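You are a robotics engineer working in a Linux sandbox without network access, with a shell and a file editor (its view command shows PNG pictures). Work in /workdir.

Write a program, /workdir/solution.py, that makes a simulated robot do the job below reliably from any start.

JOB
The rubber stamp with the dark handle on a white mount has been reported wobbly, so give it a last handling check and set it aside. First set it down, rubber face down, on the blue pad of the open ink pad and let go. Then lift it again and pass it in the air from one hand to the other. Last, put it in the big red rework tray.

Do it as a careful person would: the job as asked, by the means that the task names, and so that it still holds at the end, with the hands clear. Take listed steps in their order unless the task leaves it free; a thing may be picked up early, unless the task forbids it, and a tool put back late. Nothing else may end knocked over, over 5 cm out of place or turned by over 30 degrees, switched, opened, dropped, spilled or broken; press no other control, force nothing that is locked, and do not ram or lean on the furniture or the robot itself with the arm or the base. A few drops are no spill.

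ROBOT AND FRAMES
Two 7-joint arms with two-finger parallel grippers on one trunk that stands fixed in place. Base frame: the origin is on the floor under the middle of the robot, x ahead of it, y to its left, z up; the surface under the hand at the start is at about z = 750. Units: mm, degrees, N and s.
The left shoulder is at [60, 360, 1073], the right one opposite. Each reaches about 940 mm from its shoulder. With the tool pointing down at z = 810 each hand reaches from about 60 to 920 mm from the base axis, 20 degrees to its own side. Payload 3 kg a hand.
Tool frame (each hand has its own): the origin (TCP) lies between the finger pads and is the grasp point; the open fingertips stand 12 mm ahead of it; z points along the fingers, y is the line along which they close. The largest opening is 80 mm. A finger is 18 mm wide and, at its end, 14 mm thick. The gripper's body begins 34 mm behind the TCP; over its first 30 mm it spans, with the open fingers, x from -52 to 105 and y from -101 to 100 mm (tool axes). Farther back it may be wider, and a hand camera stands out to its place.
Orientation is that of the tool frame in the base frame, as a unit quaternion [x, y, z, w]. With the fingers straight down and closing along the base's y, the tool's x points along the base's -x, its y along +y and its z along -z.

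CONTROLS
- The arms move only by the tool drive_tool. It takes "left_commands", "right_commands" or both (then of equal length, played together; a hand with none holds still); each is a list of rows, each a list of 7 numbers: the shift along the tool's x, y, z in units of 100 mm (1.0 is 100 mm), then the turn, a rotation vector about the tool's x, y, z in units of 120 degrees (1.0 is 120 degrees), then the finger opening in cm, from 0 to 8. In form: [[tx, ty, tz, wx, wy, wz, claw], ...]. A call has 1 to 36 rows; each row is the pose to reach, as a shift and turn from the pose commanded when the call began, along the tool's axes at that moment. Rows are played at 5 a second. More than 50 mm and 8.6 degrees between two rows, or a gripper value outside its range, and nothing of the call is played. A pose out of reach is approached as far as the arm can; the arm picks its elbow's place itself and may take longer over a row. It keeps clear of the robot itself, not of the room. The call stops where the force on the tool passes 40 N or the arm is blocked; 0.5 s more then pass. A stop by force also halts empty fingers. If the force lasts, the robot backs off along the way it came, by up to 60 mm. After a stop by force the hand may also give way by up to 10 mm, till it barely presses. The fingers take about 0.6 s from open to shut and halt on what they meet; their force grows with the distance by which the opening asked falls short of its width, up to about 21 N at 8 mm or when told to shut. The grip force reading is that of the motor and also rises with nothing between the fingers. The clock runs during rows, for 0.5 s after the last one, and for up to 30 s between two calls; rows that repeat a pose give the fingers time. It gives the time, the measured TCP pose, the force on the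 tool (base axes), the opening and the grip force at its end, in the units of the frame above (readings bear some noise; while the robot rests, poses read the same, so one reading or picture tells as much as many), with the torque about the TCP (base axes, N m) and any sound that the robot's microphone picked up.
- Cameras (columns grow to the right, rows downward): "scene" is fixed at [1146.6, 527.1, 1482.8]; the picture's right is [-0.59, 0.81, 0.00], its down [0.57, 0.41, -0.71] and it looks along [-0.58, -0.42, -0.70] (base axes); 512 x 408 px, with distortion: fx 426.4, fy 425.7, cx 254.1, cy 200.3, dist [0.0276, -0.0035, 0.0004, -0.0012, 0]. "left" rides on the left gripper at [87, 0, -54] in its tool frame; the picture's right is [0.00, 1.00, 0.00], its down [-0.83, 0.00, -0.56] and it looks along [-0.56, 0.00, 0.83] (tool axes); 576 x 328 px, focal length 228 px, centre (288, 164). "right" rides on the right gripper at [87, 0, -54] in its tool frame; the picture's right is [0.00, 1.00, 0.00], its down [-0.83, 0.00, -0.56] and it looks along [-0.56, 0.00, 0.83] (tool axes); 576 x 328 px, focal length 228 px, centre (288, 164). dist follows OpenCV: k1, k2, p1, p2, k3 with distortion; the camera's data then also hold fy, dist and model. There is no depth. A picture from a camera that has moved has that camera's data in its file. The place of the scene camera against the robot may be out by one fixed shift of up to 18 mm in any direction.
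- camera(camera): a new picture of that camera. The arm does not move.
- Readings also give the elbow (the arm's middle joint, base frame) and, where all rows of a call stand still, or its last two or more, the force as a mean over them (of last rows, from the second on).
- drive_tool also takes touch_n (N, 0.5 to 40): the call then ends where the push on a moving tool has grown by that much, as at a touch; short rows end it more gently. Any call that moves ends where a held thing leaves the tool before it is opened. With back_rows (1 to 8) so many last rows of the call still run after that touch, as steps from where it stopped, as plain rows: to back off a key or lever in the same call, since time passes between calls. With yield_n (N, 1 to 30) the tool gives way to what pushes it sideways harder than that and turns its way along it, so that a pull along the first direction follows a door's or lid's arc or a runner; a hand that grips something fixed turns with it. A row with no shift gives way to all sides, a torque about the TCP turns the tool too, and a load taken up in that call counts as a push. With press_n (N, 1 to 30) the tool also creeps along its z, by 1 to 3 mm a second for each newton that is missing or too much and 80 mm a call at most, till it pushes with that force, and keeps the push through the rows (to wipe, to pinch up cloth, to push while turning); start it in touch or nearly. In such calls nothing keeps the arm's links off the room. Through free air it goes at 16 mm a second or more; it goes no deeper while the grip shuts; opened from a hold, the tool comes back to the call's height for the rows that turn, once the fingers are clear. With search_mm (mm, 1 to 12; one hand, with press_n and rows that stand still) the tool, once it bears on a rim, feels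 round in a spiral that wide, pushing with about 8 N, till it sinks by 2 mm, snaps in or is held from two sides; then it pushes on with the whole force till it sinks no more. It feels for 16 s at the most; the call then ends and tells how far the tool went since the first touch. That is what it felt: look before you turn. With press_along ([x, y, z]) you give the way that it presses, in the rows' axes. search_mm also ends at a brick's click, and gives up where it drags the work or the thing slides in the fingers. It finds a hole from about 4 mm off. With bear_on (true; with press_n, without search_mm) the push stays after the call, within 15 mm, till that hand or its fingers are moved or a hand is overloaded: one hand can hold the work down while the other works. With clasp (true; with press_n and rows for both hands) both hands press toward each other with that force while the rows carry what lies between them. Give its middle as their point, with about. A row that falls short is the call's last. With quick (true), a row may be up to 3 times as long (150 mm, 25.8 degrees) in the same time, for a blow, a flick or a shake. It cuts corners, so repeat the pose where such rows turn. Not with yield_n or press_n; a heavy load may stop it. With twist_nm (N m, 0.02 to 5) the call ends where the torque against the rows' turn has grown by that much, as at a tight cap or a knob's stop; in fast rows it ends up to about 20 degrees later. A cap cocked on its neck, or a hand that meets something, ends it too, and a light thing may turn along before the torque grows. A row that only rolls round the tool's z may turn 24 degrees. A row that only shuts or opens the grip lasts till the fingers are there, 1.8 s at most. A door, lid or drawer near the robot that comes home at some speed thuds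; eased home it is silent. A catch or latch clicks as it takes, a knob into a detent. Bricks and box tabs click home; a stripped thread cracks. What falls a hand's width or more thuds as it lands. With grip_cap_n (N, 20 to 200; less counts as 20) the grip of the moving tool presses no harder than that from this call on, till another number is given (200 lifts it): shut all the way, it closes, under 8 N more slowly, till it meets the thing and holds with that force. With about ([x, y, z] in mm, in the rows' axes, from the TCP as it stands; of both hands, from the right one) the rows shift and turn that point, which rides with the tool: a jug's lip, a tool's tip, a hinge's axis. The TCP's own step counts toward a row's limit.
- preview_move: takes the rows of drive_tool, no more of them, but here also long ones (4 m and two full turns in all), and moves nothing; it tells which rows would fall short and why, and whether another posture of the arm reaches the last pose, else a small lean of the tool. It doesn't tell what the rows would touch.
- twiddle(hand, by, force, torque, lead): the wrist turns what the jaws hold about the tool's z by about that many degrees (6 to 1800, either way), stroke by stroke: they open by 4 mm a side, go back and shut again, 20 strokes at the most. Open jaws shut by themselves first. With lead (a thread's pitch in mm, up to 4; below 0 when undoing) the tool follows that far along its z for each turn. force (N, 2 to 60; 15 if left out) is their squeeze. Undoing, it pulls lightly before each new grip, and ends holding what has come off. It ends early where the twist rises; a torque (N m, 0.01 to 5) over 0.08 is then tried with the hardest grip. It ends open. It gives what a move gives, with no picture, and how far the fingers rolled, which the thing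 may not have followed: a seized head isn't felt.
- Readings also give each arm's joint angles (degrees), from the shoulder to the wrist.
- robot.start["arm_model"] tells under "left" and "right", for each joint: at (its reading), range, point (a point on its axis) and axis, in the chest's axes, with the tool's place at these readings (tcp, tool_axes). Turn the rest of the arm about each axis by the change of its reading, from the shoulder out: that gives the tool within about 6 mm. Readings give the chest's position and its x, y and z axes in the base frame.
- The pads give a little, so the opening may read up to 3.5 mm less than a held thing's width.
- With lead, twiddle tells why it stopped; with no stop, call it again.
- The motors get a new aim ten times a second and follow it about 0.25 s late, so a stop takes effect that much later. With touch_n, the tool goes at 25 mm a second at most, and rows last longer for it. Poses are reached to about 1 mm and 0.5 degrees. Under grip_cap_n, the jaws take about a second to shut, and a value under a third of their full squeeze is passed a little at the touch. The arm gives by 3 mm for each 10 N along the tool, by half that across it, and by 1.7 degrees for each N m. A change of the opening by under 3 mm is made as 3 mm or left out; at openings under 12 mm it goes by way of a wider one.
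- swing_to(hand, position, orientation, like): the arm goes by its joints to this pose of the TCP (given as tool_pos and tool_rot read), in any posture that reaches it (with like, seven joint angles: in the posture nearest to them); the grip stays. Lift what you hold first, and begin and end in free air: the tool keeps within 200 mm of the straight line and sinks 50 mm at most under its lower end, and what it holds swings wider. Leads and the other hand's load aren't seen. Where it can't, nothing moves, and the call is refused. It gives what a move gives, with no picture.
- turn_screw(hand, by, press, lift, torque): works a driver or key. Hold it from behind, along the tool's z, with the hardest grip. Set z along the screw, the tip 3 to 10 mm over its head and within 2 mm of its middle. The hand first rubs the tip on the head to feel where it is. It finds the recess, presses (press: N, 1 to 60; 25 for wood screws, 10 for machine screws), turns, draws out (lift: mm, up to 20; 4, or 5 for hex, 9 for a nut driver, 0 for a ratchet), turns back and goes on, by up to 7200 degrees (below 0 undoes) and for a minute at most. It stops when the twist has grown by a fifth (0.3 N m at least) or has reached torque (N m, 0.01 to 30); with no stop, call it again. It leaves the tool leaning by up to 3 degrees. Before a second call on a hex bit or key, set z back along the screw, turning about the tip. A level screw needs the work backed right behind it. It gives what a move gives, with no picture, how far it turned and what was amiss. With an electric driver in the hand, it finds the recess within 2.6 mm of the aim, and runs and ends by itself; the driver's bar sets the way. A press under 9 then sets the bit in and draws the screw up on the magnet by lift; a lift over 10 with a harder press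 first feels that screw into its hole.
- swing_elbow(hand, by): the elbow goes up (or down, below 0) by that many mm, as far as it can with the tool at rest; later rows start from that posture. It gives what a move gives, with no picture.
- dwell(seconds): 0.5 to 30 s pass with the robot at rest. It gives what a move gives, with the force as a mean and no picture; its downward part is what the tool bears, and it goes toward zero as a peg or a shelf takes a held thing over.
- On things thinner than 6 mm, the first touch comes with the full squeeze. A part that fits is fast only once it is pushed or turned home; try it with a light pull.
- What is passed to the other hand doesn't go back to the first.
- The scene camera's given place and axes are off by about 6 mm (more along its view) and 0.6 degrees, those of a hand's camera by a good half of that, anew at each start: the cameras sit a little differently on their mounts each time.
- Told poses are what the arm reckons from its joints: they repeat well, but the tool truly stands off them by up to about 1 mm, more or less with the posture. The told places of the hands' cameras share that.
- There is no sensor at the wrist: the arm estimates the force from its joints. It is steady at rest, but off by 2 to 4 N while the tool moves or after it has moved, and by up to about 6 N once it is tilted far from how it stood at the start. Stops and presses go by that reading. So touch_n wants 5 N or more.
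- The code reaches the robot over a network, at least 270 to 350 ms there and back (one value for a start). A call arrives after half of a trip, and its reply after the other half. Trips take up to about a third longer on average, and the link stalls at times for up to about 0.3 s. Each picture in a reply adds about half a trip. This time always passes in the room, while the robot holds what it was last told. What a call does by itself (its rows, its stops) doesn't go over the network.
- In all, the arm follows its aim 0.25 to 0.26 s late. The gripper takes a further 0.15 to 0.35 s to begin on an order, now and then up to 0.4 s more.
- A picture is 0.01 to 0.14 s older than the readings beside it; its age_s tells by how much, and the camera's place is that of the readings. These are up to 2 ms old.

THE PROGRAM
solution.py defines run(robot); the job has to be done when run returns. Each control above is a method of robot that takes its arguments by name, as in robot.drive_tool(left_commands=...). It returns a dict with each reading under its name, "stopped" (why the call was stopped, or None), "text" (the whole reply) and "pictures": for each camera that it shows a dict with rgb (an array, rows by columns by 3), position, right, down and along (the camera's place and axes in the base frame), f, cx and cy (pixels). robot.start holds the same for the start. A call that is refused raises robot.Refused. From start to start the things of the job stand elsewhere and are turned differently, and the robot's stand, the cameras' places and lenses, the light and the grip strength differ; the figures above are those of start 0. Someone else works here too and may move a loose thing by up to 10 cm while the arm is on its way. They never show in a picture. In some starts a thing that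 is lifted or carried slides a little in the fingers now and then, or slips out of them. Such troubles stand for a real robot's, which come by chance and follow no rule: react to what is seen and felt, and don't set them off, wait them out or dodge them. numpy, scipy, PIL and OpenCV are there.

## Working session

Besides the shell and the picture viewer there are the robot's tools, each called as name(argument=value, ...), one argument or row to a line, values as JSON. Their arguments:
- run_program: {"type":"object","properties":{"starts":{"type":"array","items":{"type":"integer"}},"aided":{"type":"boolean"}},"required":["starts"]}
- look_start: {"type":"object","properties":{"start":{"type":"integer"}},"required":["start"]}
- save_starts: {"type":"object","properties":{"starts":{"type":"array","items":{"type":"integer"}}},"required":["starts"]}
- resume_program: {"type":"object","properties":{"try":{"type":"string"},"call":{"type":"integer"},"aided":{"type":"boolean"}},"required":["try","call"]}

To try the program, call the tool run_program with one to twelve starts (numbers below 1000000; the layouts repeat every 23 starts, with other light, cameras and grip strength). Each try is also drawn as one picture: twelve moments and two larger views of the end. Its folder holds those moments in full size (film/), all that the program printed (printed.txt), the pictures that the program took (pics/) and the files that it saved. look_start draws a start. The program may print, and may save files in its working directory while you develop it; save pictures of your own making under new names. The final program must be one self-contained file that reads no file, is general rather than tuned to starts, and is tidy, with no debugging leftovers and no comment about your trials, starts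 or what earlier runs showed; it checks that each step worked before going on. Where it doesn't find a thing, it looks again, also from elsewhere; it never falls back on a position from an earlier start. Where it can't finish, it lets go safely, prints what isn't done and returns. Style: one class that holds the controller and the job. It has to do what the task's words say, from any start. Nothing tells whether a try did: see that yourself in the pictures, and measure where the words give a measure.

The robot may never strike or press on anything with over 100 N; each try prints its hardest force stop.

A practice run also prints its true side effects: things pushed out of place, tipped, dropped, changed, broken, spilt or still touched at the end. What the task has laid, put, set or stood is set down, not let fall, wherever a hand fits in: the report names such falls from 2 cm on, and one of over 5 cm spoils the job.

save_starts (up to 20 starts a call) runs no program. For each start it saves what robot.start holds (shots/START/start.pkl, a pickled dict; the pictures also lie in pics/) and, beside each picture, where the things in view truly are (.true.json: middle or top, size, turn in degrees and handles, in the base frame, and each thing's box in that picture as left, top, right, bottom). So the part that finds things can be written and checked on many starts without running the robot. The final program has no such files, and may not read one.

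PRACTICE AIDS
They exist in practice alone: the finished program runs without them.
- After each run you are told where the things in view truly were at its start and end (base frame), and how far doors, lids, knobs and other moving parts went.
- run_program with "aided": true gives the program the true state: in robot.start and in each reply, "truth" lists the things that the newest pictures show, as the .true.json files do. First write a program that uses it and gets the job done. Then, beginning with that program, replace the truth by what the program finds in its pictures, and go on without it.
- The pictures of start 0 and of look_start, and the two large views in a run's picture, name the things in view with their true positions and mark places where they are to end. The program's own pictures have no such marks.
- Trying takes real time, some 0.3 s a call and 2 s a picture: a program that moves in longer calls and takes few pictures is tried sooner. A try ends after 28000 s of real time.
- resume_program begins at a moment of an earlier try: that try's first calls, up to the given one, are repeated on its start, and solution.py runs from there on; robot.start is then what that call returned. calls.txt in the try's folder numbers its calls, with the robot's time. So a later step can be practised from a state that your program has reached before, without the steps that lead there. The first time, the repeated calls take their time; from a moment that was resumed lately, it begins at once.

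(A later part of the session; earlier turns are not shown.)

View /workdir/view.png

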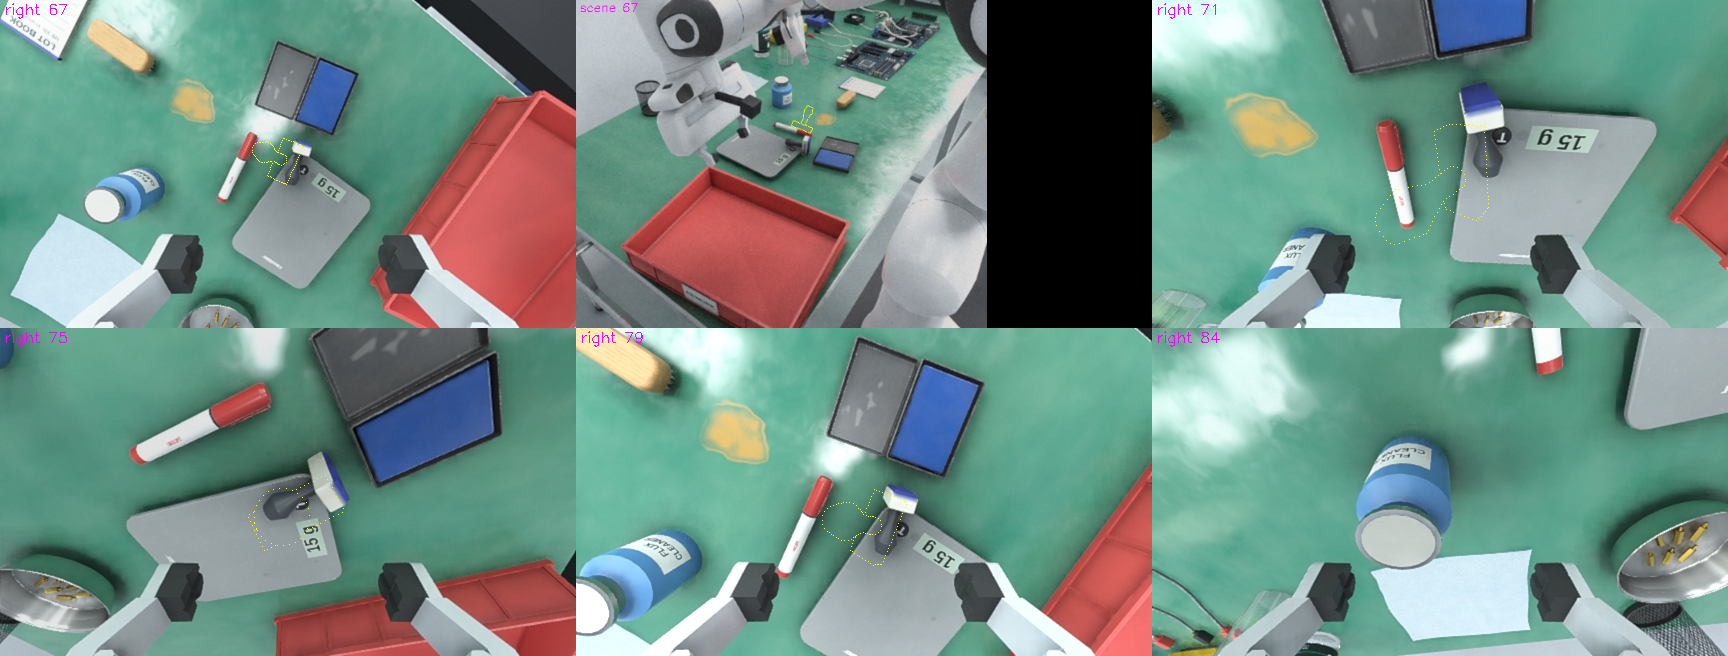

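```bash
cd /workdir && wc -l main.py && sed -n 1,420p main.py
```

```text
1108 main.py
"""Inks the rubber stamp, passes it from the right hand to the left, and lays it in the rework tray.

Poses are 4 x 4 matrices in the base frame, lengths are in mm and angles in degrees.
"""
from itertools import product

import cv2
import numpy as np
from scipy.optimize import minimize
from scipy.spatial.transform import Rotation as Rot

TABLE = 750.0
PAD_TOP, TRAY_FLOOR = TABLE + 14.0, TABLE + 3.5
BENCH = (230, 980), (-620, 620)
UP = np.array([0.0, 0.0, 1.0])
FINGERS_DOWN = np.diag([-1.0, 1.0, -1.0])
CAMERA_MOUNT = np.array([87.0, 0.0, -54.0])
SHOULDER = {"left": np.array([60.0, 360.0, 1073.0]), "right": np.array([60.0, -360.0, 1073.0])}
SIDE = {"left": 1, "right": -1}
OTHER = {"left": "right", "right": "left"}
HANDOVER = np.array([560.0, -60.0, 870.0])

# Half length, half width, and the heights above the bench at which the thing's colour shows.
BOXES = {"ink pad": (51.0, 32.0, (14.0,)), "tray": (202.0, 152.0, (70.0, 35.0, 0.0))}

# The stamp's frame: origin in the middle of the rubber face, x along the mount, z up the handle.
HALF_LENGTH, HALF_WIDTH, RUBBER_TOP, MOUNT_TOP = 29.0, 13.0, 2.5, 18.5
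NECK = [(MOUNT_TOP, 7.5), (39.5, 6.5)]  # (height, radius)
KNOB = [(39.5, 6.5), (59.5, 13.5), (74.0, 8.5)]
KNOB_MIDDLE, NECK_MIDDLE, MOUNT_MIDDLE = (np.array([0.0, 0.0, z]) for z in (59.5, 32.0, 10.5))
BALANCE = np.array([0.0, 0.0, 25.0])  # about where its weight acts

# For each part that the fingers may take: the opening read when it is held, and the opening to come with.
GRIPS = {"top": (25.5, 60.0), "knob": (25.5, 42.0), "neck": (13.0, 30.0), "ends": (57.5, 78.0), "faces": (17.5, 34.0)}


# ---------------------------------------------------------------- geometry

def unit(v):
    return np.asarray(v, float) / np.linalg.norm(v, axis=-1, keepdims=True)


def turn(axis, degrees):
    return Rot.from_euler(axis, degrees, degrees=True).as_matrix()


def wrap(degrees):
    return (degrees + 180) % 360 - 180


def frame(position=(0, 0, 0), rotation=np.eye(3)):
    pose = np.eye(4)
    pose[:3, :3], pose[:3, 3] = rotation, position
    return pose


def apply(pose, points):
    return np.asarray(points, float) @ pose[:3, :3].T + pose[:3, 3]


def at_height(pose, z):
    return frame((pose[0, 3], pose[1, 3], z), pose[:3, :3])


def backed(tool, distance):
    return tool @ frame((0, 0, -distance))


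def distance(a, b):
    return np.linalg.norm(a[:3, 3] - b[:3, 3])


def angle(a, b):
    return np.degrees(np.arccos(np.clip(np.dot(unit(a), unit(b)), -1, 1)))


def heading(pose):
    return np.degrees(np.arctan2(pose[1, 0], pose[0, 0]))


def block(xs, ys, zs):
    return np.array([[x, y, z] for x in xs for y in ys for z in zs], float)


def circle(radius, count):
    a = np.linspace(0, 2 * np.pi, count, endpoint=False)
    return radius * np.c_[np.cos(a), np.sin(a), np.zeros(count)]


def lathe(profile):
    return np.concatenate([circle(radius, 24) + z * UP for z, radius in profile])


def around(point, radius):
    return (point[0] - radius, point[0] + radius), (point[1] - radius, point[1] + radius)


def plane_grid(area, step, height):
    x, y = np.meshgrid(np.arange(*area[0], step), np.arange(*area[1], step), indexing="ij")
    return np.dstack([x, y, np.full(x.shape, height)])


def outside_box(pose, name, points):
    """How far points lie outside the pad's or the tray's rectangle; below zero inside it."""
    local = np.abs((points[..., :2] - pose[:2, 3]) @ pose[:2, :2])
    return np.maximum(local[..., 0] - BOXES[name][0], local[..., 1] - BOXES[name][1])


PARTS = {
    "knob": lathe(KNOB),
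    "neck": lathe(NECK),
    "mount": block((-HALF_LENGTH, HALF_LENGTH), (-HALF_WIDTH, HALF_WIDTH), (RUBBER_TOP, MOUNT_TOP)),
    "rubber": block((1 - HALF_LENGTH, HALF_LENGTH - 1), (1 - HALF_WIDTH, HALF_WIDTH - 1), (0, RUBBER_TOP)),
}
CORNERS = np.concatenate(list(PARTS.values()))


# ---------------------------------------------------------------- the arms

def finger_points(opening):
    """Points on both fingers, in the tool frame."""
    one = np.r_[block((-9, 0, 9), (0, 7, 14), (12, 2)), block((-10, 10), (9, 20), (-12,)),
                block((-11, 11), (5, 28), (-26,))] + [0, opening / 2, 0]
    return np.r_[one, one * [1, -1, 1]]


def hand_points(opening):
    """Points on the fingers, the gripper's body and its camera, in the tool frame."""
    return np.r_[finger_points(opening), block((-30, 0, 30), np.linspace(-100, 100, 9), (-34,)),
                 block((-52,), (-22, 0, 22), (-34,)), block((80, 105), (-22, 0, 22), (-42,))]


def bearing(hand, position):
    reach = np.asarray(position)[:2] - SHOULDER[hand][:2]
    return np.degrees(np.arctan2(reach[1], reach[0]))


def easy_twist(hand, position):
    """The turn about the vertical that puts the wrist's last joint in the middle of its range."""
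    return bearing(hand, position) - 45 * SIDE[hand]


def pointing_down(twist, lean=0.0):
    """A tool orientation; a positive lean raises the camera's side."""
    return turn("z", twist) @ FINGERS_DOWN @ turn("y", lean)


def twist_and_lean(hand, tool):
    """Splits a tool's orientation into a turn about the vertical, within the wrist's range, and a lean."""
    axis = np.cross(-UP, tool[:3, 2])
    lean = axis * angle(-UP, tool[:3, 2]) / max(np.linalg.norm(axis), 1e-9)
    level = Rot.from_rotvec(-lean, degrees=True).as_matrix() @ tool[:3, :3] @ FINGERS_DOWN
    easy = easy_twist(hand, tool[:3, 3])
    return np.r_[easy + wrap(heading(level) - easy), lean]


def strain(hand, tool):
    """How awkward a pose is for an arm: 0 is easy, and over 1 is out of its range."""
    wrist = backed(tool, 207)[:3, 3] - SHOULDER[hand]
    out = np.hypot(wrist[0], wrist[1]) - 88
    forearm = np.r_[0.6 * unit(wrist[:2]), -0.8] @ tool[:3, :3]
    roll = wrap(np.degrees(np.arctan2(forearm[1], -forearm[0])) - 45 * SIDE[hand])
    return max((np.hypot(out, wrist[2]) - 600) / 100, (220 - out) / 100, abs(roll) / 140)


def glide(hand, start, goal, step):
    """Evenly paced poses from start to goal that keep the wrist from winding past its stop."""
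    first, last = twist_and_lean(hand, start), twist_and_lean(hand, goal)
    swing = abs(last[0] - first[0]) + np.linalg.norm(last[1:] - first[1:])
    count = int(np.ceil(max(distance(start, goal) / step, swing / min(7.5, step / 4), 1e-3)))
    poses = []
    for share in np.linspace(0, 1, count + 1)[1:]:
        now = first + share * (last - first)
        rotation = Rot.from_rotvec(now[1:], degrees=True).as_matrix() @ pointing_down(now[0])
        poses.append(frame(start[:3, 3] + share * (goal[:3, 3] - start[:3, 3]), rotation))
    return poses


def viewpoint(hand, point, height, lean=0.0, twist=0.0):
    """A tool pose over a point of the bench, drawn in to where the arm reaches with ease."""
    ahead = bearing(hand, point)
    wanted = np.linalg.norm(np.asarray(point)[:2] - SHOULDER[hand][:2])
    reach = np.clip(wanted, 320, 690 - 3.5 * lean)
    lean = max(0.0, lean - max(0.0, wanted - reach) / 8)
    position = SHOULDER[hand] + turn("z", ahead)[:, 0] * reach
    return frame((position[0], position[1], TABLE + height), pointing_down(ahead + twist, lean))


# ---------------------------------------------------------------- pictures

def soft(x):
    return 0.5 + 0.5 * np.tanh(x / 2)


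def project(view, points):
    """Pixels (column, row) at which a view shows base-frame points."""
    d = np.asarray(points, float) - view["position"]
    z = np.maximum(d @ view["along"], 1.0)
    x, y = d @ view["right"] / z, d @ view["down"] / z
    if view.get("dist") is not None:
        k1, k2, p1, p2, k3 = view["dist"][:5]
        r2 = np.minimum(x * x + y * y, 2.0)
        k = 1 + r2 * (k1 + r2 * (k2 + r2 * k3))
        x, y = (x * k + 2 * p1 * x * y + p2 * (r2 + 2 * x * x),
                y * k + p1 * (r2 + 2 * y * y) + 2 * p2 * x * y)
    pixels = np.stack([view["cx"] + view["f"] * x, view["cy"] + view.get("fy", view["f"]) * y], -1)
    return np.clip(pixels - 0.5, -1e4, 1e4)


def pixels_per_mm(view, point):
    return view["f"] / max((point - view["position"]) @ view["along"], 30.0)


def sample(image, pixels):
    """Image values at a two-dimensional array of pixels; zero outside the picture."""
    p = np.asarray(pixels, np.float32)
    return cv2.remap(image, p[..., 0], p[..., 1], cv2.INTER_LINEAR)


def camera_place(picture, tool, opening):
    """Where a hand camera truly sits in its tool frame, from where it sees the two dark finger pads.
    Gives (how clearly the pads show, place)."""
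    view = dict(picture, position=CAMERA_MOUNT, **{k: picture[k] @ tool[:3, :3] for k in ("right", "down", "along")})
    corners = np.array([[8.6, 3, 10.2], [8.6, 10, 10.2], [8.6, 10, -5.3],
                        [8.6, 8.6, -5.3], [-8.6, 8.6, -5.3], [-8.6, 3, -5.3]]) + [0, opening / 2, 0]
    starts, sides = corners[[0, 1, 3, 4]], corners[[1, 2, 4, 5]] - corners[[0, 1, 3, 4]]
    points = np.concatenate([np.linspace(a + 0.2 * side, a + 0.8 * side, 8) for a, side in zip(starts, sides)])
    points, ahead = (np.r_[p, p * [1, -1, 1]] for p in (points, points + np.repeat(sides, 8, 0) / 100))
    outward = unit(project(view, ahead) - project(view, points))[:, ::-1] * [1, -1] * np.sign(points[:, 1:2])
    grey = cv2.GaussianBlur(picture["rgb"].astype(np.float32).mean(2), (0, 0), 0.8)
    best, grid = np.zeros(3), block(*[np.linspace(-10, 10, 21)] * 3)
    for scale in (1, 0.1):
        shifts = best + grid * scale
        pixels = project(view, points - shifts[:, None])
        scores = np.sqrt(np.maximum(sample(grey, pixels + outward) - sample(grey, pixels - outward), 0) + 4).mean(1)
        best = shifts[scores.argmax()]
    return scores.max(), CAMERA_MOUNT + best


def analyse(picture):
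    """A view: the picture with maps of what each pixel looks like, and of which pixels are unobstructed."""
    rgb = cv2.GaussianBlur(picture["rgb"].astype(np.float32), (0, 0), 0.5)
    light = rgb.mean(2)
    green, blue = (rgb[..., 1] - rgb[..., 0]) / (light + 25), (rgb[..., 2] - rgb[..., 1]) / (light + 25)
    dark = soft((0.17 - np.hypot(green - 0.05, blue - 0.02)) / 0.025) * soft((150 - light) / 12)
    pale = soft((0.16 - np.hypot(green + 0.01, blue + 0.04)) / 0.025) * (0.3 + 0.7 * soft((light - 120) / 15))
    ink = soft((blue - 0.2) / 0.04) * soft((0.12 - green) / 0.03)
    shaded = soft((-0.07 - blue) / 0.02) * soft((0.4 - np.abs(green + 0.2)) / 0.04) * soft((125 - light) / 12)
    mount = np.max([pale, 0.8 * ink, 0.7 * shaded], 0)
    rubber = np.max([soft((-green - 0.12) / 0.04) * soft((140 - light) / 12), ink, 0.5 * dark], 0)
    return {**picture,
            "looks": np.dstack([dark, mount, rubber]).astype(np.float32),
            "tone": np.dstack([np.log(light + 25), 1.5 * green, 1.5 * blue]).astype(np.float32),
            "bench": cv2.erode(((green > 0.17) & (blue < -0.03) & (light > 45)).astype(np.float32), np.ones((5, 5))),
            "ink pad": (blue > 0.2) & (blue > 0.9 * green) & (light > 45),
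            "tray": (green < -0.17) & (blue > -0.2),
            "clear": np.pad(np.ones(np.subtract(light.shape, 4), np.float32), 2)}


def without(view, solids):
    """The view with the pixels of some convex solids marked as obstructed."""
    clear = view["clear"].copy()
    for corners in solids:
        if ((corners - view["position"]) @ view["along"]).min() > 10:
            hull = cv2.convexHull(project(view, corners).round().astype(np.int32))
            cv2.fillConvexPoly(clear, hull, 0)
            cv2.polylines(clear, [hull], True, 0, 3)
    return dict(view, clear=clear)


def finger_solids(tool, opening):
    tip = block((-9, 9), (0, 14), (-6, 11))
    shank = np.r_[block((-11, 11), (8, 16), (-6,)), block((-12, 12), (0, 30), (-34,))]
    return [apply(tool, (part + [0, opening / 2, 0]) * [1, side, 1]) for part in (tip, shank) for side in (1, -1)]


# ---------------------------------------------------------------- finding the stamp

def outline(view, pose, spacing):
    """The stamp's visible outline: points in its own frame, their pixels, outward normals and kinds
    (0 handle, 1 mount, 2 rubber)."""
    rims, walls = {}, {}
    for name, corners in PARTS.items():
        pixels = project(view, apply(pose, corners))
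        ring = cv2.convexHull(pixels.astype(np.float32), returnPoints=False)[:, 0]
        ring = np.append(ring, ring[0])
        normals = unit(np.diff(pixels[ring], axis=0)[:, ::-1] * [1, -1] + 1e-9)
        run = np.r_[0, np.cumsum(np.linalg.norm(np.diff(corners[ring], axis=0), axis=1))]
        at = np.arange(spacing / 2, run[-1], spacing)
        side = np.searchsorted(run, at) - 1
        share = ((at - run[side]) / np.diff(run)[side])[:, None]
        rims[name] = corners[ring[side]] * (1 - share) + corners[ring[side + 1]] * share, normals[side]
        walls[name] = normals, (normals * pixels[ring[:-1]]).sum(1)
    eye_height = (view["position"] - pose[:3, 3]) @ pose[:3, 2]
    if eye_height > MOUNT_TOP:
        hidden_by = {"knob": ["neck"], "neck": ["knob"], "mount": ["knob", "neck"]}
    else:
        hidden_by = {"knob": ["neck", "mount"], "neck": ["knob", "mount"], "mount": []}
        if eye_height < -15:
            hidden_by.update(mount=["rubber"], rubber=[])
    found = []
    for name, others in hidden_by.items():
        points, normals = rims[name]
        pixels = project(view, apply(pose, points))
        keep = np.ones(len(points), bool)
        for other in others:
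            keep &= (pixels @ walls[other][0].T - walls[other][1]).max(1) > (2.0 if other == "rubber" else 0.3)
        kinds = np.full(keep.sum(), {"mount": 1, "rubber": 2}.get(name, 0))
        found.append((points[keep], pixels[keep], normals[keep], kinds))
    return [np.concatenate(column) for column in zip(*found)]


def edges(view, pixels, normals, kinds, reach):
    """For each outline pixel: how far along its normal the fitting edge lies, how clear that edge is,
    and whether the place is in sight at all."""
    if not len(kinds):
        return np.zeros(0), np.zeros(0), np.zeros(0, bool)
    steps = np.arange(-np.ceil(reach) - 2, np.ceil(reach) + 2.1, 0.5)
    lines = pixels[:, None] + steps[:, None] * normals[:, None]
    rows, middle = np.arange(len(kinds)), len(steps) // 2
    tone, clear = sample(view["tone"], lines), sample(view["clear"], lines)
    like = sample(view["looks"], lines)[rows, :, kinds]
    jump = np.linalg.norm(tone[:, 6:-2] - tone[:, 2:-6], axis=2)
    inside, outside, steps = like[:, :-8], like[:, 8:], steps[4:-4]
    strength = jump / (jump + 0.15) * np.sqrt(inside) * (1 - 0.5 * outside * inside)
    strength *= np.minimum(clear[:, :-8], clear[:, 8:]) * np.exp(-0.5 * (steps / reach) ** 2)
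    best = strength.argmax(1)
    peak = jump ** 3 * (np.abs(steps - steps[best][:, None]) <= 1.0) + 1e-12
    in_sight = clear[:, middle - 4:middle + 5].min(1) > 0.5
    return (peak * steps).sum(1) / peak.sum(1), strength[rows, best] * in_sight, in_sight


def contrast(view, pose):
    """The share of the stamp's outline across which the picture changes, whatever the light on it."""
    _, pixels, normals, _ = outline(view, pose, 4.0)
    reach = max(2.0, 2.5 * pixels_per_mm(view, apply(pose, NECK_MIDDLE)))
    ends = np.stack([pixels - reach * normals, pixels + reach * normals])
    if not ends.size:
        return 0.0
    tone, clear = sample(view["tone"], ends), sample(view["clear"], ends).min(0)
    return (np.linalg.norm(tone[0] - tone[1], axis=1) > 0.25) @ clear / max(clear.sum(), 1)


def likeness(views, pose):
    """How well the views show the stamp in this pose: about 0.55 where it is, under 0.25 on clutter."""
    sums = np.zeros((2, 3)) + [0, 0, 2]
    for view in views:
        _, pixels, normals, kinds = outline(view, pose, 4.0)
        scale = pixels_per_mm(view, apply(pose, NECK_MIDDLE))
        _, strength, seen = edges(view, pixels, normals, kinds, max(1.0, scale))
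        if seen.any():
            body = sample(view["looks"], (pixels - 3.7 * scale * normals)[None])[0]
            filled = np.choose(kinds, [body[:, 0], body[:, 1], body[:, 1:].max(1)])
            sums += [[strength[p].sum(), filled[p].sum(), p.sum()] for p in (seen & (kinds == 0), seen & (kinds > 0))]
    return np.sqrt(np.prod(sums[:, :2] / sums[:, 2:]) * np.mean([contrast(view, pose) for view in views]))


def refine(views, pose, stiffness=(0.02, 0.02, 0.02, 1, 1, 1)):
    """Moves a pose till its outline lies on the edges in all views. The stiffness holds back shifts along
    (per mm) and turns about (per radian) the base axes."""
    total = np.zeros(6)
    for reach in (5, 4, 3, 2, 1.5, 1.5):
        middle = apply(pose, NECK_MIDDLE)
        rows, wanted = [np.diag(stiffness)], [-total * stiffness]
        for view in views:
            points, pixels, normals, kinds = outline(view, pose, 3.0)
            span = max(1.2, reach * pixels_per_mm(view, middle))
            offset, strength, _ = edges(view, pixels, normals, kinds, span)
            world = apply(pose, points)
            slope = ((project(view, world[:, None] + np.eye(3)) - pixels[:, None]) * normals[:, None]).sum(2)
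            weight = strength / np.sqrt(1 + (2 * offset / span) ** 2)
            rows.append(np.c_[slope, np.cross(world - middle, slope)] * weight[:, None])
            wanted.append(offset * weight)
        step = np.linalg.lstsq(np.concatenate(rows), np.concatenate(wanted), rcond=None)[0]
        total += step
        rotation = Rot.from_rotvec(step[3:]).as_matrix()
        pose = frame(middle + step[:3] + rotation @ (pose[:3, 3] - middle), rotation @ pose[:3, :3])
    return pose


def best_fit(views, guesses, **options):
    """The best of the refined guesses, as (likeness, pose)."""
    poses = [refine(views, guess, **options) for guess in guesses]
    return max(((likeness(views, pose), pose) for pose in poses), key=lambda fit: fit[0], default=(0.0, None))


def polish(views, score, pose, pivots, **options):
    """Looks for a better fit near a weak one, by turning the stamp about points of its own frame."""
    turns = [frame(pivot) @ frame(rotation=turn(axis, degrees)) @ frame(-pivot)
             for pivot, axis, degrees in product(pivots, "xyz", (-28, -14, 14, 28))]
    for _ in range(3):
        better = best_fit(views, [pose @ change for change in turns], **options)
        if better[0] < score + 0.01:
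            break
        score, pose = better
    return score, pose


def resting_attitudes():
    """Standing, on its side, on its end, and leaning on something, each in all headings."""
    leans = [(np.eye(3), 180), (turn("x", 90), 360), (turn("y", 110), 360),
             (turn("x", 60), 360), (turn("x", 115), 360)]
    return [turn("z", yaw) @ lean for lean, span in leans for yaw in range(0, span, 15)]


def stamp_candidates(view, area):
    """Poses at which a view may show the stamp, as (likeness, pose), best first."""
    dark, pale, rubber = cv2.split(view["looks"] * view["clear"][..., None])
    solid = np.maximum(pale, 0.6 * np.maximum(dark, rubber))
    grid = plane_grid(area, 3.0, TABLE + 45)
    spots = grid[sample(dark, project(view, grid)) > 0.4][:30000]
    if not len(spots):
        return []

    def seen(image, centres, offsets):
        return sample(image, project(view, centres[:, None] + offsets))

    merit = (seen(dark, spots, circle(7, 6)).mean(1) * (1.3 - seen(dark, spots, circle(21, 10)).mean(1))
             * (0.3 + seen(pale, spots, np.r_[circle(22, 10), circle(48, 20)]).max(1)))
    order = np.argsort(-merit)[:500]
```

```bash
cd /workdir && sed -n 420,800p main.py
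```

```text
    order = np.argsort(-merit)[:500]
    spots, merit = spots[order], merit[order]
    rays = spots - view["position"]
    stem, body = block((0,), (0,), (26, 34, 42, 50, 68)), block((-23, -12, 12, 23), (-7, 7), (7, 14))
    guesses = []
    for rotation in resting_attitudes():
        mount = PARTS["mount"] @ rotation.T
        halo = mount + unit((mount - mount.mean(0)) * [1, 1, 0] + 1e-6) * 9
        rise = TABLE + 5 + (KNOB_MIDDLE - CORNERS).dot(rotation[2]).max() - view["position"][2]
        origins = view["position"] + rays * rise / rays[:, 2:] - rotation @ KNOB_MIDDLE
        scores = (merit * (0.2 + seen(dark, origins, stem @ rotation.T).mean(1))
                  * seen(solid, origins, body @ rotation.T).mean(1) ** 2 * (1.3 - seen(solid, origins, halo).mean(1)))
        for _ in range(3):
            best = scores.argmax()
            guesses.append((scores[best], frame(origins[best], rotation), spots[best]))
            scores[np.linalg.norm(spots - spots[best], axis=1) < 30] = 0
    tried, found = [], []
    for score, pose, spot in sorted(guesses, key=lambda guess: -guess[0]):
        if score > 0 and len(tried) < 30 and sum(np.linalg.norm(spot - other) < 30 for other in tried) < 8:
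            tried.append(spot)
            found.append(best_fit([view], [pose], stiffness=(0.02, 0.02, 0.15, 4, 4, 1)))
    return sorted(found, key=lambda fit: -fit[0])


# ---------------------------------------------------------------- finding the pad and the tray

def fit_box(view, name, guess=None):
    """Fits the pad's blue rectangle or the tray's red box to a view.
    Gives (overlap with its colour, share of it in sight, pose)."""
    length, width, heights = BOXES[name]
    stride = 2 if name == "ink pad" else 4
    _, patches = cv2.connectedComponents(view[name].astype(np.uint8))
    rows, columns = (index * stride for index in np.nonzero(view["clear"][::stride, ::stride] > 0.5))
    rays = (view["along"] + np.outer(columns + 0.5 - view["cx"], view["right"]) / view["f"]
            + np.outer(rows + 0.5 - view["cy"], view["down"]) / view["f"])
    down = unit(rays)[:, 2] < -0.25
    rays, patch = rays[down], patches[rows[down], columns[down]]
    hits = np.array([view["position"] + rays * (TABLE + h - view["position"][2]) / rays[:, 2:] for h in heights])
    areas = (stride / view["f"] * (TABLE + heights[0] - view["position"][2])) ** 2 / np.abs(rays[:, 2]) ** 3
    face = block(np.linspace(-length, length, 9), np.linspace(-width, width, 7), (0,))

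    def pose_of(x):
        return frame((x[0], x[1], TABLE + heights[0]), turn("z", np.degrees(x[2] / length)))

    def cover(x, points):
        return soft(-outside_box(pose_of(x), name, points).min(0) * 60 / length)

    def misfit(x, seed, points, votes):
        return 0.02 * np.sum(((x - seed) / length) ** 2) - cover(x, points) @ votes

    best = 0.0, 0.0, None
    for label in np.nonzero(np.bincount(patch, areas)[1:] > 0.6 * length * width)[0] + 1:
        middle, _, yaw = cv2.minAreaRect(hits[0, patch == label, :2].astype(np.float32))
        near = np.linalg.norm(hits[0, :, :2] - middle, axis=1) < 2.5 * length
        points, coloured = hits[:, near], patch[near] > 0
        if not coloured.any() or not all(low < value < high for value, (low, high) in zip(middle, BENCH)):
            continue
        seeds = [(middle, yaw, 0.0), (middle, yaw + 90, 0.0)]
        if guess is not None:
            seeds.append((guess[:2, 3], heading(guess), 0.02))
        for position, yaw, trust in seeds:
            seed = np.r_[position, np.radians(yaw) * length]
            options = {"initial_simplex": seed + np.eye(4, 3) * length / 5, "xatol": 0.3, "fatol": 1e-3}
            x = minimize(misfit, seed, (seed, points, (2.0 * coloured - 1) / coloured.sum()), "Nelder-Mead",
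                         options=options).x
            inside = cover(x, points) > 0.5
            overlap = (inside & coloured).sum() / (inside | coloured).sum() + trust
            if overlap > best[0]:
                best = overlap, sample(view["clear"], project(view, apply(pose_of(x), face)[None])).mean(), pose_of(x)
    return best


# ---------------------------------------------------------------- grips

def fingers_clear(tool, part):
    """Whether the open fingers get to a tool pose, given in the stamp's frame, without touching the stamp."""
    points = np.concatenate([apply(backed(tool, back), finger_points(GRIPS[part][1] - 3)) for back in (0, 8, 16)])
    in_mount = (np.abs(points - MOUNT_MIDDLE) < [HALF_LENGTH + 1, HALF_WIDTH + 1, 9.5]).all(1)
    in_handle = np.hypot(points[:, 0], points[:, 1]) < np.interp(points[:, 2], *zip(*NECK, *KNOB), left=0, right=0)
    return not (in_mount | in_handle).any()


def grip_options(stamp):
    """Ways to take the stamp as it rests, as (tool pose, part held, degrees by which the jaws are askew)."""
    axis = stamp[:3, 2]
    if angle(axis, UP) < 30:
        return [(stamp @ frame(KNOB_MIDDLE - UP, pointing_down(twist, lean)), "top", 0)
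                for twist in range(0, 360, 15) for lean in (0, -12, 12)]
    across = unit(np.cross(UP, axis))
    holds = [("knob", KNOB_MIDDLE, across, askew) for askew in (0, -20, 20, -40, 40)]
    holds += [("neck", NECK_MIDDLE, across, askew) for askew in (0, -20, 20)]
    if abs(stamp[2, 0]) < 0.25:
        holds.append(("ends", MOUNT_MIDDLE, stamp[:3, 0], 0))
    if abs(axis[2]) < 0.4:
        holds += [("faces", (end, 0, MOUNT_TOP / 2), axis, askew) for end in (21, -21) for askew in (0, -20, 20)]
    options = []
    for (part, middle, closing, askew), sign, lean in product(holds, (1, -1), (-20, -10, 0, 18, 35)):
        tool = frame(apply(stamp, middle) + 4 * UP, turn("z", askew) @ jaws(sign * closing, -UP) @ turn("y", lean))
        over_mount = tool[:3, 2] @ stamp[:3, 0] * np.sign(middle[0]) > 0.05
        if not over_mount and fingers_clear(np.linalg.inv(stamp) @ tool, part):
            options.append((tool, part, abs(askew)))
    return options


def jaws(closing, approach):
    """The tool orientation that closes along one direction and points as nearly as it can along another."""
    ahead = unit(approach - closing * (approach @ closing))
    return np.c_[np.cross(closing, ahead), closing, ahead]


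def lean_to_stand(held):
    """The tool's lean at which a stamp, given in the tool frame, is upright."""
    return np.degrees(np.arctan2(held[0, 2], -held[2, 2]))


def standing_lean(held):
    """A lean of the tool, clear of the bench, from which the stamp settles on its rubber face; or None."""
    lean = np.clip(lean_to_stand(held), -35, 70)
    settles_from = 30 if abs(held[1, 1]) > 0.9 else 12
    by_knob = np.linalg.inv(held)[2, 3] > 48 and abs(held[1, 2]) < 0.22
    return lean if by_knob and abs(lean - lean_to_stand(held)) < settles_from else None


def resting_lean(held):
    """A moderate lean of the tool at which the stamp has the least way to settle."""
    def cost(lean):
        return ((BALANCE - CORNERS) @ (pointing_down(0, lean) @ held[:3, :3])[2]).max() + abs(lean) / 15

    return min(range(-20, 36), key=cost)


def skew(held):
    """The angle between the mount's length and the fingers' closing line."""
    return np.degrees(np.arccos(min(1.0, abs(held[1, 0]))))


def held_firmly(held):
    """Whether the thick part of the knob is between the finger pads."""
    return np.linalg.norm(apply(held, KNOB_MIDDLE)) < 7


# ---------------------------------------------------------------- the job

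class StampJob:
    """The controller and the job. A step that goes wrong raises an error; the hands then draw back,
    and the job goes on from its first unfinished step."""

    def __init__(self, robot):
        self.robot = robot
        self.readings = robot.start
        self.claw = {"left": 80.0, "right": 80.0}
        self.cameras = {hand: camera_place(robot.start["pictures"][hand], self.tool(hand), self.opening(hand))
                        for hand in SIDE}
        self.views = []
        self.places = {"ink pad": None, "tray": None}
        self.last_seen = None  # the stamp's pose when it was last seen or held
        self.holder = self.held = None  # the hand that has the stamp, and the stamp's pose in its tool frame
        self.doubted = None  # a pose at which the stamp did not show as the hand came near
        self.failed_grips = []
        self.inked = self.passed = self.stowed = False
        self.patience = 30  # mishaps borne before giving up; a fruitless search counts as several

    # ---- moving

    def tool(self, hand):
        return frame(self.readings[hand + "_tool_pos"], Rot.from_quat(self.readings[hand + "_tool_rot"]).as_matrix())

    def opening(self, hand):
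        return self.readings[hand + "_grip_width"]

    def drive(self, hand, poses, **options):
        """Plays tool poses in one call. Tells whether it ended at a touch."""
        steps = np.linalg.inv(self.tool(hand)) @ np.array(poses)
        turns = Rot.from_matrix(steps[:, :3, :3]).as_rotvec(degrees=True)
        rows = np.c_[steps[:, :3, 3] / 100, turns / 120, np.full(len(steps), self.claw[hand] / 10)]
        self.readings = self.robot.drive_tool(**{hand + "_commands": rows.tolist()}, **options)
        stopped = self.readings["stopped"]
        if self.holder:
            self.last_seen = self.tool(self.holder) @ self.held
            if self.opening(self.holder) < 6 or "left the tool" in (stopped or ""):
                self.holder = None
                raise RuntimeError("the stamp slipped out of the fingers")
        if stopped and "touch_n" not in options:
            raise RuntimeError(f"the {hand} arm was stopped")
        return bool(stopped)

    def move(self, hand, goal, step=None, **options):
        """Goes straight to a pose. Tells whether it ended at a touch."""
        poses = glide(hand, self.tool(hand), goal, step or (30 if hand == self.holder else 45))
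        return any(self.drive(hand, poses[first:first + 22], **options) for first in range(0, len(poses), 22))

    def set_claw(self, hand, opening):
        self.claw[hand] = opening
        self.drive(hand, [self.tool(hand)] * 2)

    def depth(self, hand, tool):
        """How far the hand and what it holds reach below the TCP in this orientation."""
        points = hand_points(self.opening(hand))
        if hand == self.holder:
            points = np.r_[points, apply(self.held, CORNERS)]
        return -(points @ tool[2, :3]).min()

    def travel(self, hand, goal):
        """Goes up, across and down to a pose, clear of what stands on the bench."""
        start = self.tool(hand)
        path = [start] + glide(hand, start, goal, 40)
        clearance = 48 if hand == self.holder else 108
        if self.places["tray"] is not None:
            if outside_box(self.places["tray"], "tray", np.array(path)[:, :3, 3]).min() < 75:
                clearance = max(clearance, 92)
        height = TABLE + clearance + max(self.depth(hand, pose) for pose in path)
        if len(path) > 2 and start[2, 3] < height - 3:
            self.move(hand, at_height(start, height))
        if len(path) > 2 and goal[2, 3] < height - 3:
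            self.move(hand, at_height(goal, height))
        self.move(hand, goal)

    def arrive(self, hand, goal):
        """Corrects what is left of the way to a pose, and makes sure that the tool is there."""
        for _ in range(3):
            now = self.tool(hand)
            if distance(now, goal) < 2.5 and max(angle(now[:3, k], goal[:3, k]) for k in (1, 2)) < 2:
                return
            self.move(hand, goal)
        raise RuntimeError(f"the {hand} hand does not reach its place")

    def feel_to(self, hand, goal, step, force, slack):
        """Goes slowly to a pose. A touch more than slack short of it counts only if it comes again at the
        same place. Tells whether it ended at a touch."""
        for _ in range(4):
            start = self.tool(hand)
            if not self.move(hand, goal, step, touch_n=force):
                return False
            if distance(self.tool(hand), goal) < slack or distance(self.tool(hand), start) < 2.5:
                break
        return True

    def park(self, hand):
        goal = frame((450, 400 * SIDE[hand], 1080), pointing_down(0))
        if distance(self.tool(hand), goal) > 30:
            self.claw[hand] = 80.0
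            self.travel(hand, goal)

    # ---- looking

    def look(self, camera):
        picture = dict(self.robot.camera(camera=camera)["pictures"][camera])
        if camera in SIDE:
            if self.cameras[camera][0] < 7 and self.opening(camera) > 75:
                fresh = camera_place(picture, self.tool(camera), self.opening(camera))
                self.cameras[camera] = max(self.cameras[camera], fresh, key=lambda fit: fit[0])
            picture["position"] = apply(self.tool(camera), self.cameras[camera][1])
        fingers = [solid for hand in SIDE for solid in finger_solids(self.tool(hand), self.opening(hand))]
        view = without(analyse(picture), fingers)
        if camera in SIDE:
            self.views = self.views[-19:] + [view]
        return view

    def see_place(self, name, view, stamp=None):
        """Updates the pad's or the tray's pose from a view. Tells whether the view showed it well enough."""
        if stamp is not None:
            view = without(view, [apply(stamp, corners) for corners in PARTS.values()])
        known = self.places[name]
        overlap, in_sight, pose = fit_box(view, name, known)
        if overlap < 0.85:
            return False
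        confirmed = known is not None and distance(pose, known) < 15 and in_sight > 0.2
        if confirmed or in_sight > 0.5:
            self.places[name] = pose
        return confirmed or in_sight > 0.5

    def find_place(self, name, hand):
        """Looks for the pad or the tray: where the scene camera hints at it, then all over that side."""
        points = [np.array([x, y * SIDE[hand], TABLE]) for x, y in ((520, 200), (420, 30), (680, 330), (400, 380))]
        overlap, _, hint = fit_box(self.look("scene"), name)
        if overlap > 0.7:
            points.insert(0, hint[:3, 3])
        for point in points:
            self.travel(hand, viewpoint(hand, point, 260 if hand == self.holder else 320, lean=24))
            if self.see_place(name, self.look(hand), self.last_seen if self.holder else None):
                return
        raise LookupError(f"the {name} is not found")

    def examine(self, hand, point):
        """Looks closely from two or three sides for the stamp near a point. Gives its pose and those views."""
        views, guesses = [], []
        for twist, height, lean in ((-30, 150, 0), (40, 150, 0), (0, 190, 24)):
            self.travel(hand, viewpoint(hand, point, height, lean, -twist * SIDE[hand]))
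            views.append(self.look(hand))
            found = stamp_candidates(views[-1], around(point, 140))
            guesses += [pose for _, pose in found[:6]]
            if found and found[0][0] > 0.4:
                point = apply(found[0][1], NECK_MIDDLE)
            for first in range(len(views) - 1):
                score, pose = best_fit(views[first:], guesses)
                if 0.15 < score < 0.5:
                    score, pose = polish(views[first:], score, pose, (MOUNT_MIDDLE, KNOB_MIDDLE))
                needed = 0.23 if len(views[first:]) > 2 else 0.38
                if score > needed and min(contrast(view, pose) for view in views[first:]) > 0.62:
                    return pose, views[first:]
        return None

    def find_stamp(self, hand):
        """Surveys the bench, first where the stamp last was, and examines what looks like it."""
        points = [np.array([x, y * SIDE[hand], TABLE])
                  for x, y in ((520, 210), (450, 0), (680, 250), (380, 420), (600, -130))]
        if self.last_seen is not None:
            points.insert(0, self.last_seen[:3, 3])
        self.claw[hand] = 80.0
        examined = []
        for point in points:
            self.travel(hand, viewpoint(hand, point, 320, lean=24))
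            view = self.look(hand)
            self.see_place("ink pad", view)
            found = stamp_candidates(view, BENCH)
            if not found or found[0][0] < 0.35:
                found += stamp_candidates(self.look("scene"), BENCH)
            if self.last_seen is not None:
                found.append((0.3, self.last_seen))
            leads = []
            for score, pose in sorted(found, key=lambda fit: -fit[0]):
                known = leads if score > 0.35 else leads + examined
                if score > 0.17 and len(leads) < 3 and all(distance(pose, other) > 80 for other in known):
                    leads.append(pose)
            for pose in leads:
                examined.append(pose)
                sighting = self.examine(hand, apply(pose, NECK_MIDDLE))
                if sighting:
                    self.last_seen = sighting[0]
                    return sighting
        self.last_seen = None
        raise LookupError("the stamp is not found")

    def review_grip(self, *more_views):
        """Measures anew how the stamp sits in the fingers. Gives the holder's view."""
        view, tool = self.look(self.holder), self.tool(self.holder)
        views, steady, expected = [view, *more_views], (0.2, 0.2, 0.2, 6, 6, 6), tool @ self.held
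        score, pose = best_fit(views, [expected], stiffness=steady)
        if score < 0.45:
            slid = [tool @ frame(rotation=turn("y", swing)) @ self.held for swing in (-40, -25, -12, 12, 25, 40)]
            slid += [frame(-drop * UP) @ expected for drop in (5, 10, 15)]
            other_score, other_pose = best_fit(views, slid, stiffness=steady)
            if other_score < 0.33:
                pinched = np.linalg.inv(self.held)[:3, 3]
                other_score, other_pose = polish(views, other_score, other_pose, [pinched], stiffness=steady)
            if other_score > score + 0.12:
                score, pose = other_score, other_pose
        if score > 0.33 and np.linalg.norm(apply(pose, CORNERS) - apply(expected, CORNERS), axis=1).max() > 4.5:
            self.held, self.last_seen = np.linalg.inv(tool) @ pose, pose
        return view

    def obstruction(self, points):
        """How likely it is that something is in the way, summed over each row of points. A point is known
        to be free where some view has shown bare bench behind it, or behind a point below it."""
        height = points[..., 2] - TABLE
        column = [points - share * height[..., None] * UP for share in (0, 0.5, 1)]
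        free = np.zeros(height.shape)
        for view in self.views:
            bare = view["bench"] * view["clear"]
            free = np.max([free] + [sample(bare, project(view, level)) for level in column], 0)
        risk = (1 - free) * np.interp(height, (18, 22, 36, 40, 100, 103), (1.5, 0.7, 0.7, 0.25, 0.25, 0))
        if self.places["tray"] is not None:
            outside = outside_box(self.places["tray"], "tray", points)
            wall = np.interp(outside, (-24, -14, 0, 8), (0, 30, 30, 0))
            risk = np.where(outside < 8, wall * (height < 76), risk)
        return (risk + 50 * (height < 0)).sum(-1)

    # ---- picking up and setting down

    def choose_grip(self, hand, stamp):
        """The grip with the most room and the least strain, as (tool pose, part held); None if the hand
        gets at none."""
        options = [option for option in grip_options(stamp) if strain(hand, option[0]) < 1]
        if not options:
            return None
        paths = [apply(backed(tool, back), hand_points(GRIPS[part][1]))
                 for tool, part, _ in options for back in (0, 25, 55)]
        costs = self.obstruction(np.array(paths)).reshape(-1, 3).max(1)
        if options[0][1] == "top":
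            room = block(np.linspace(-44, 44, 5), np.linspace(-114, 114, 12), (-34,))
            costs += np.minimum(6 * self.obstruction(np.array([apply(option[0], room) for option in options])), 20)
```

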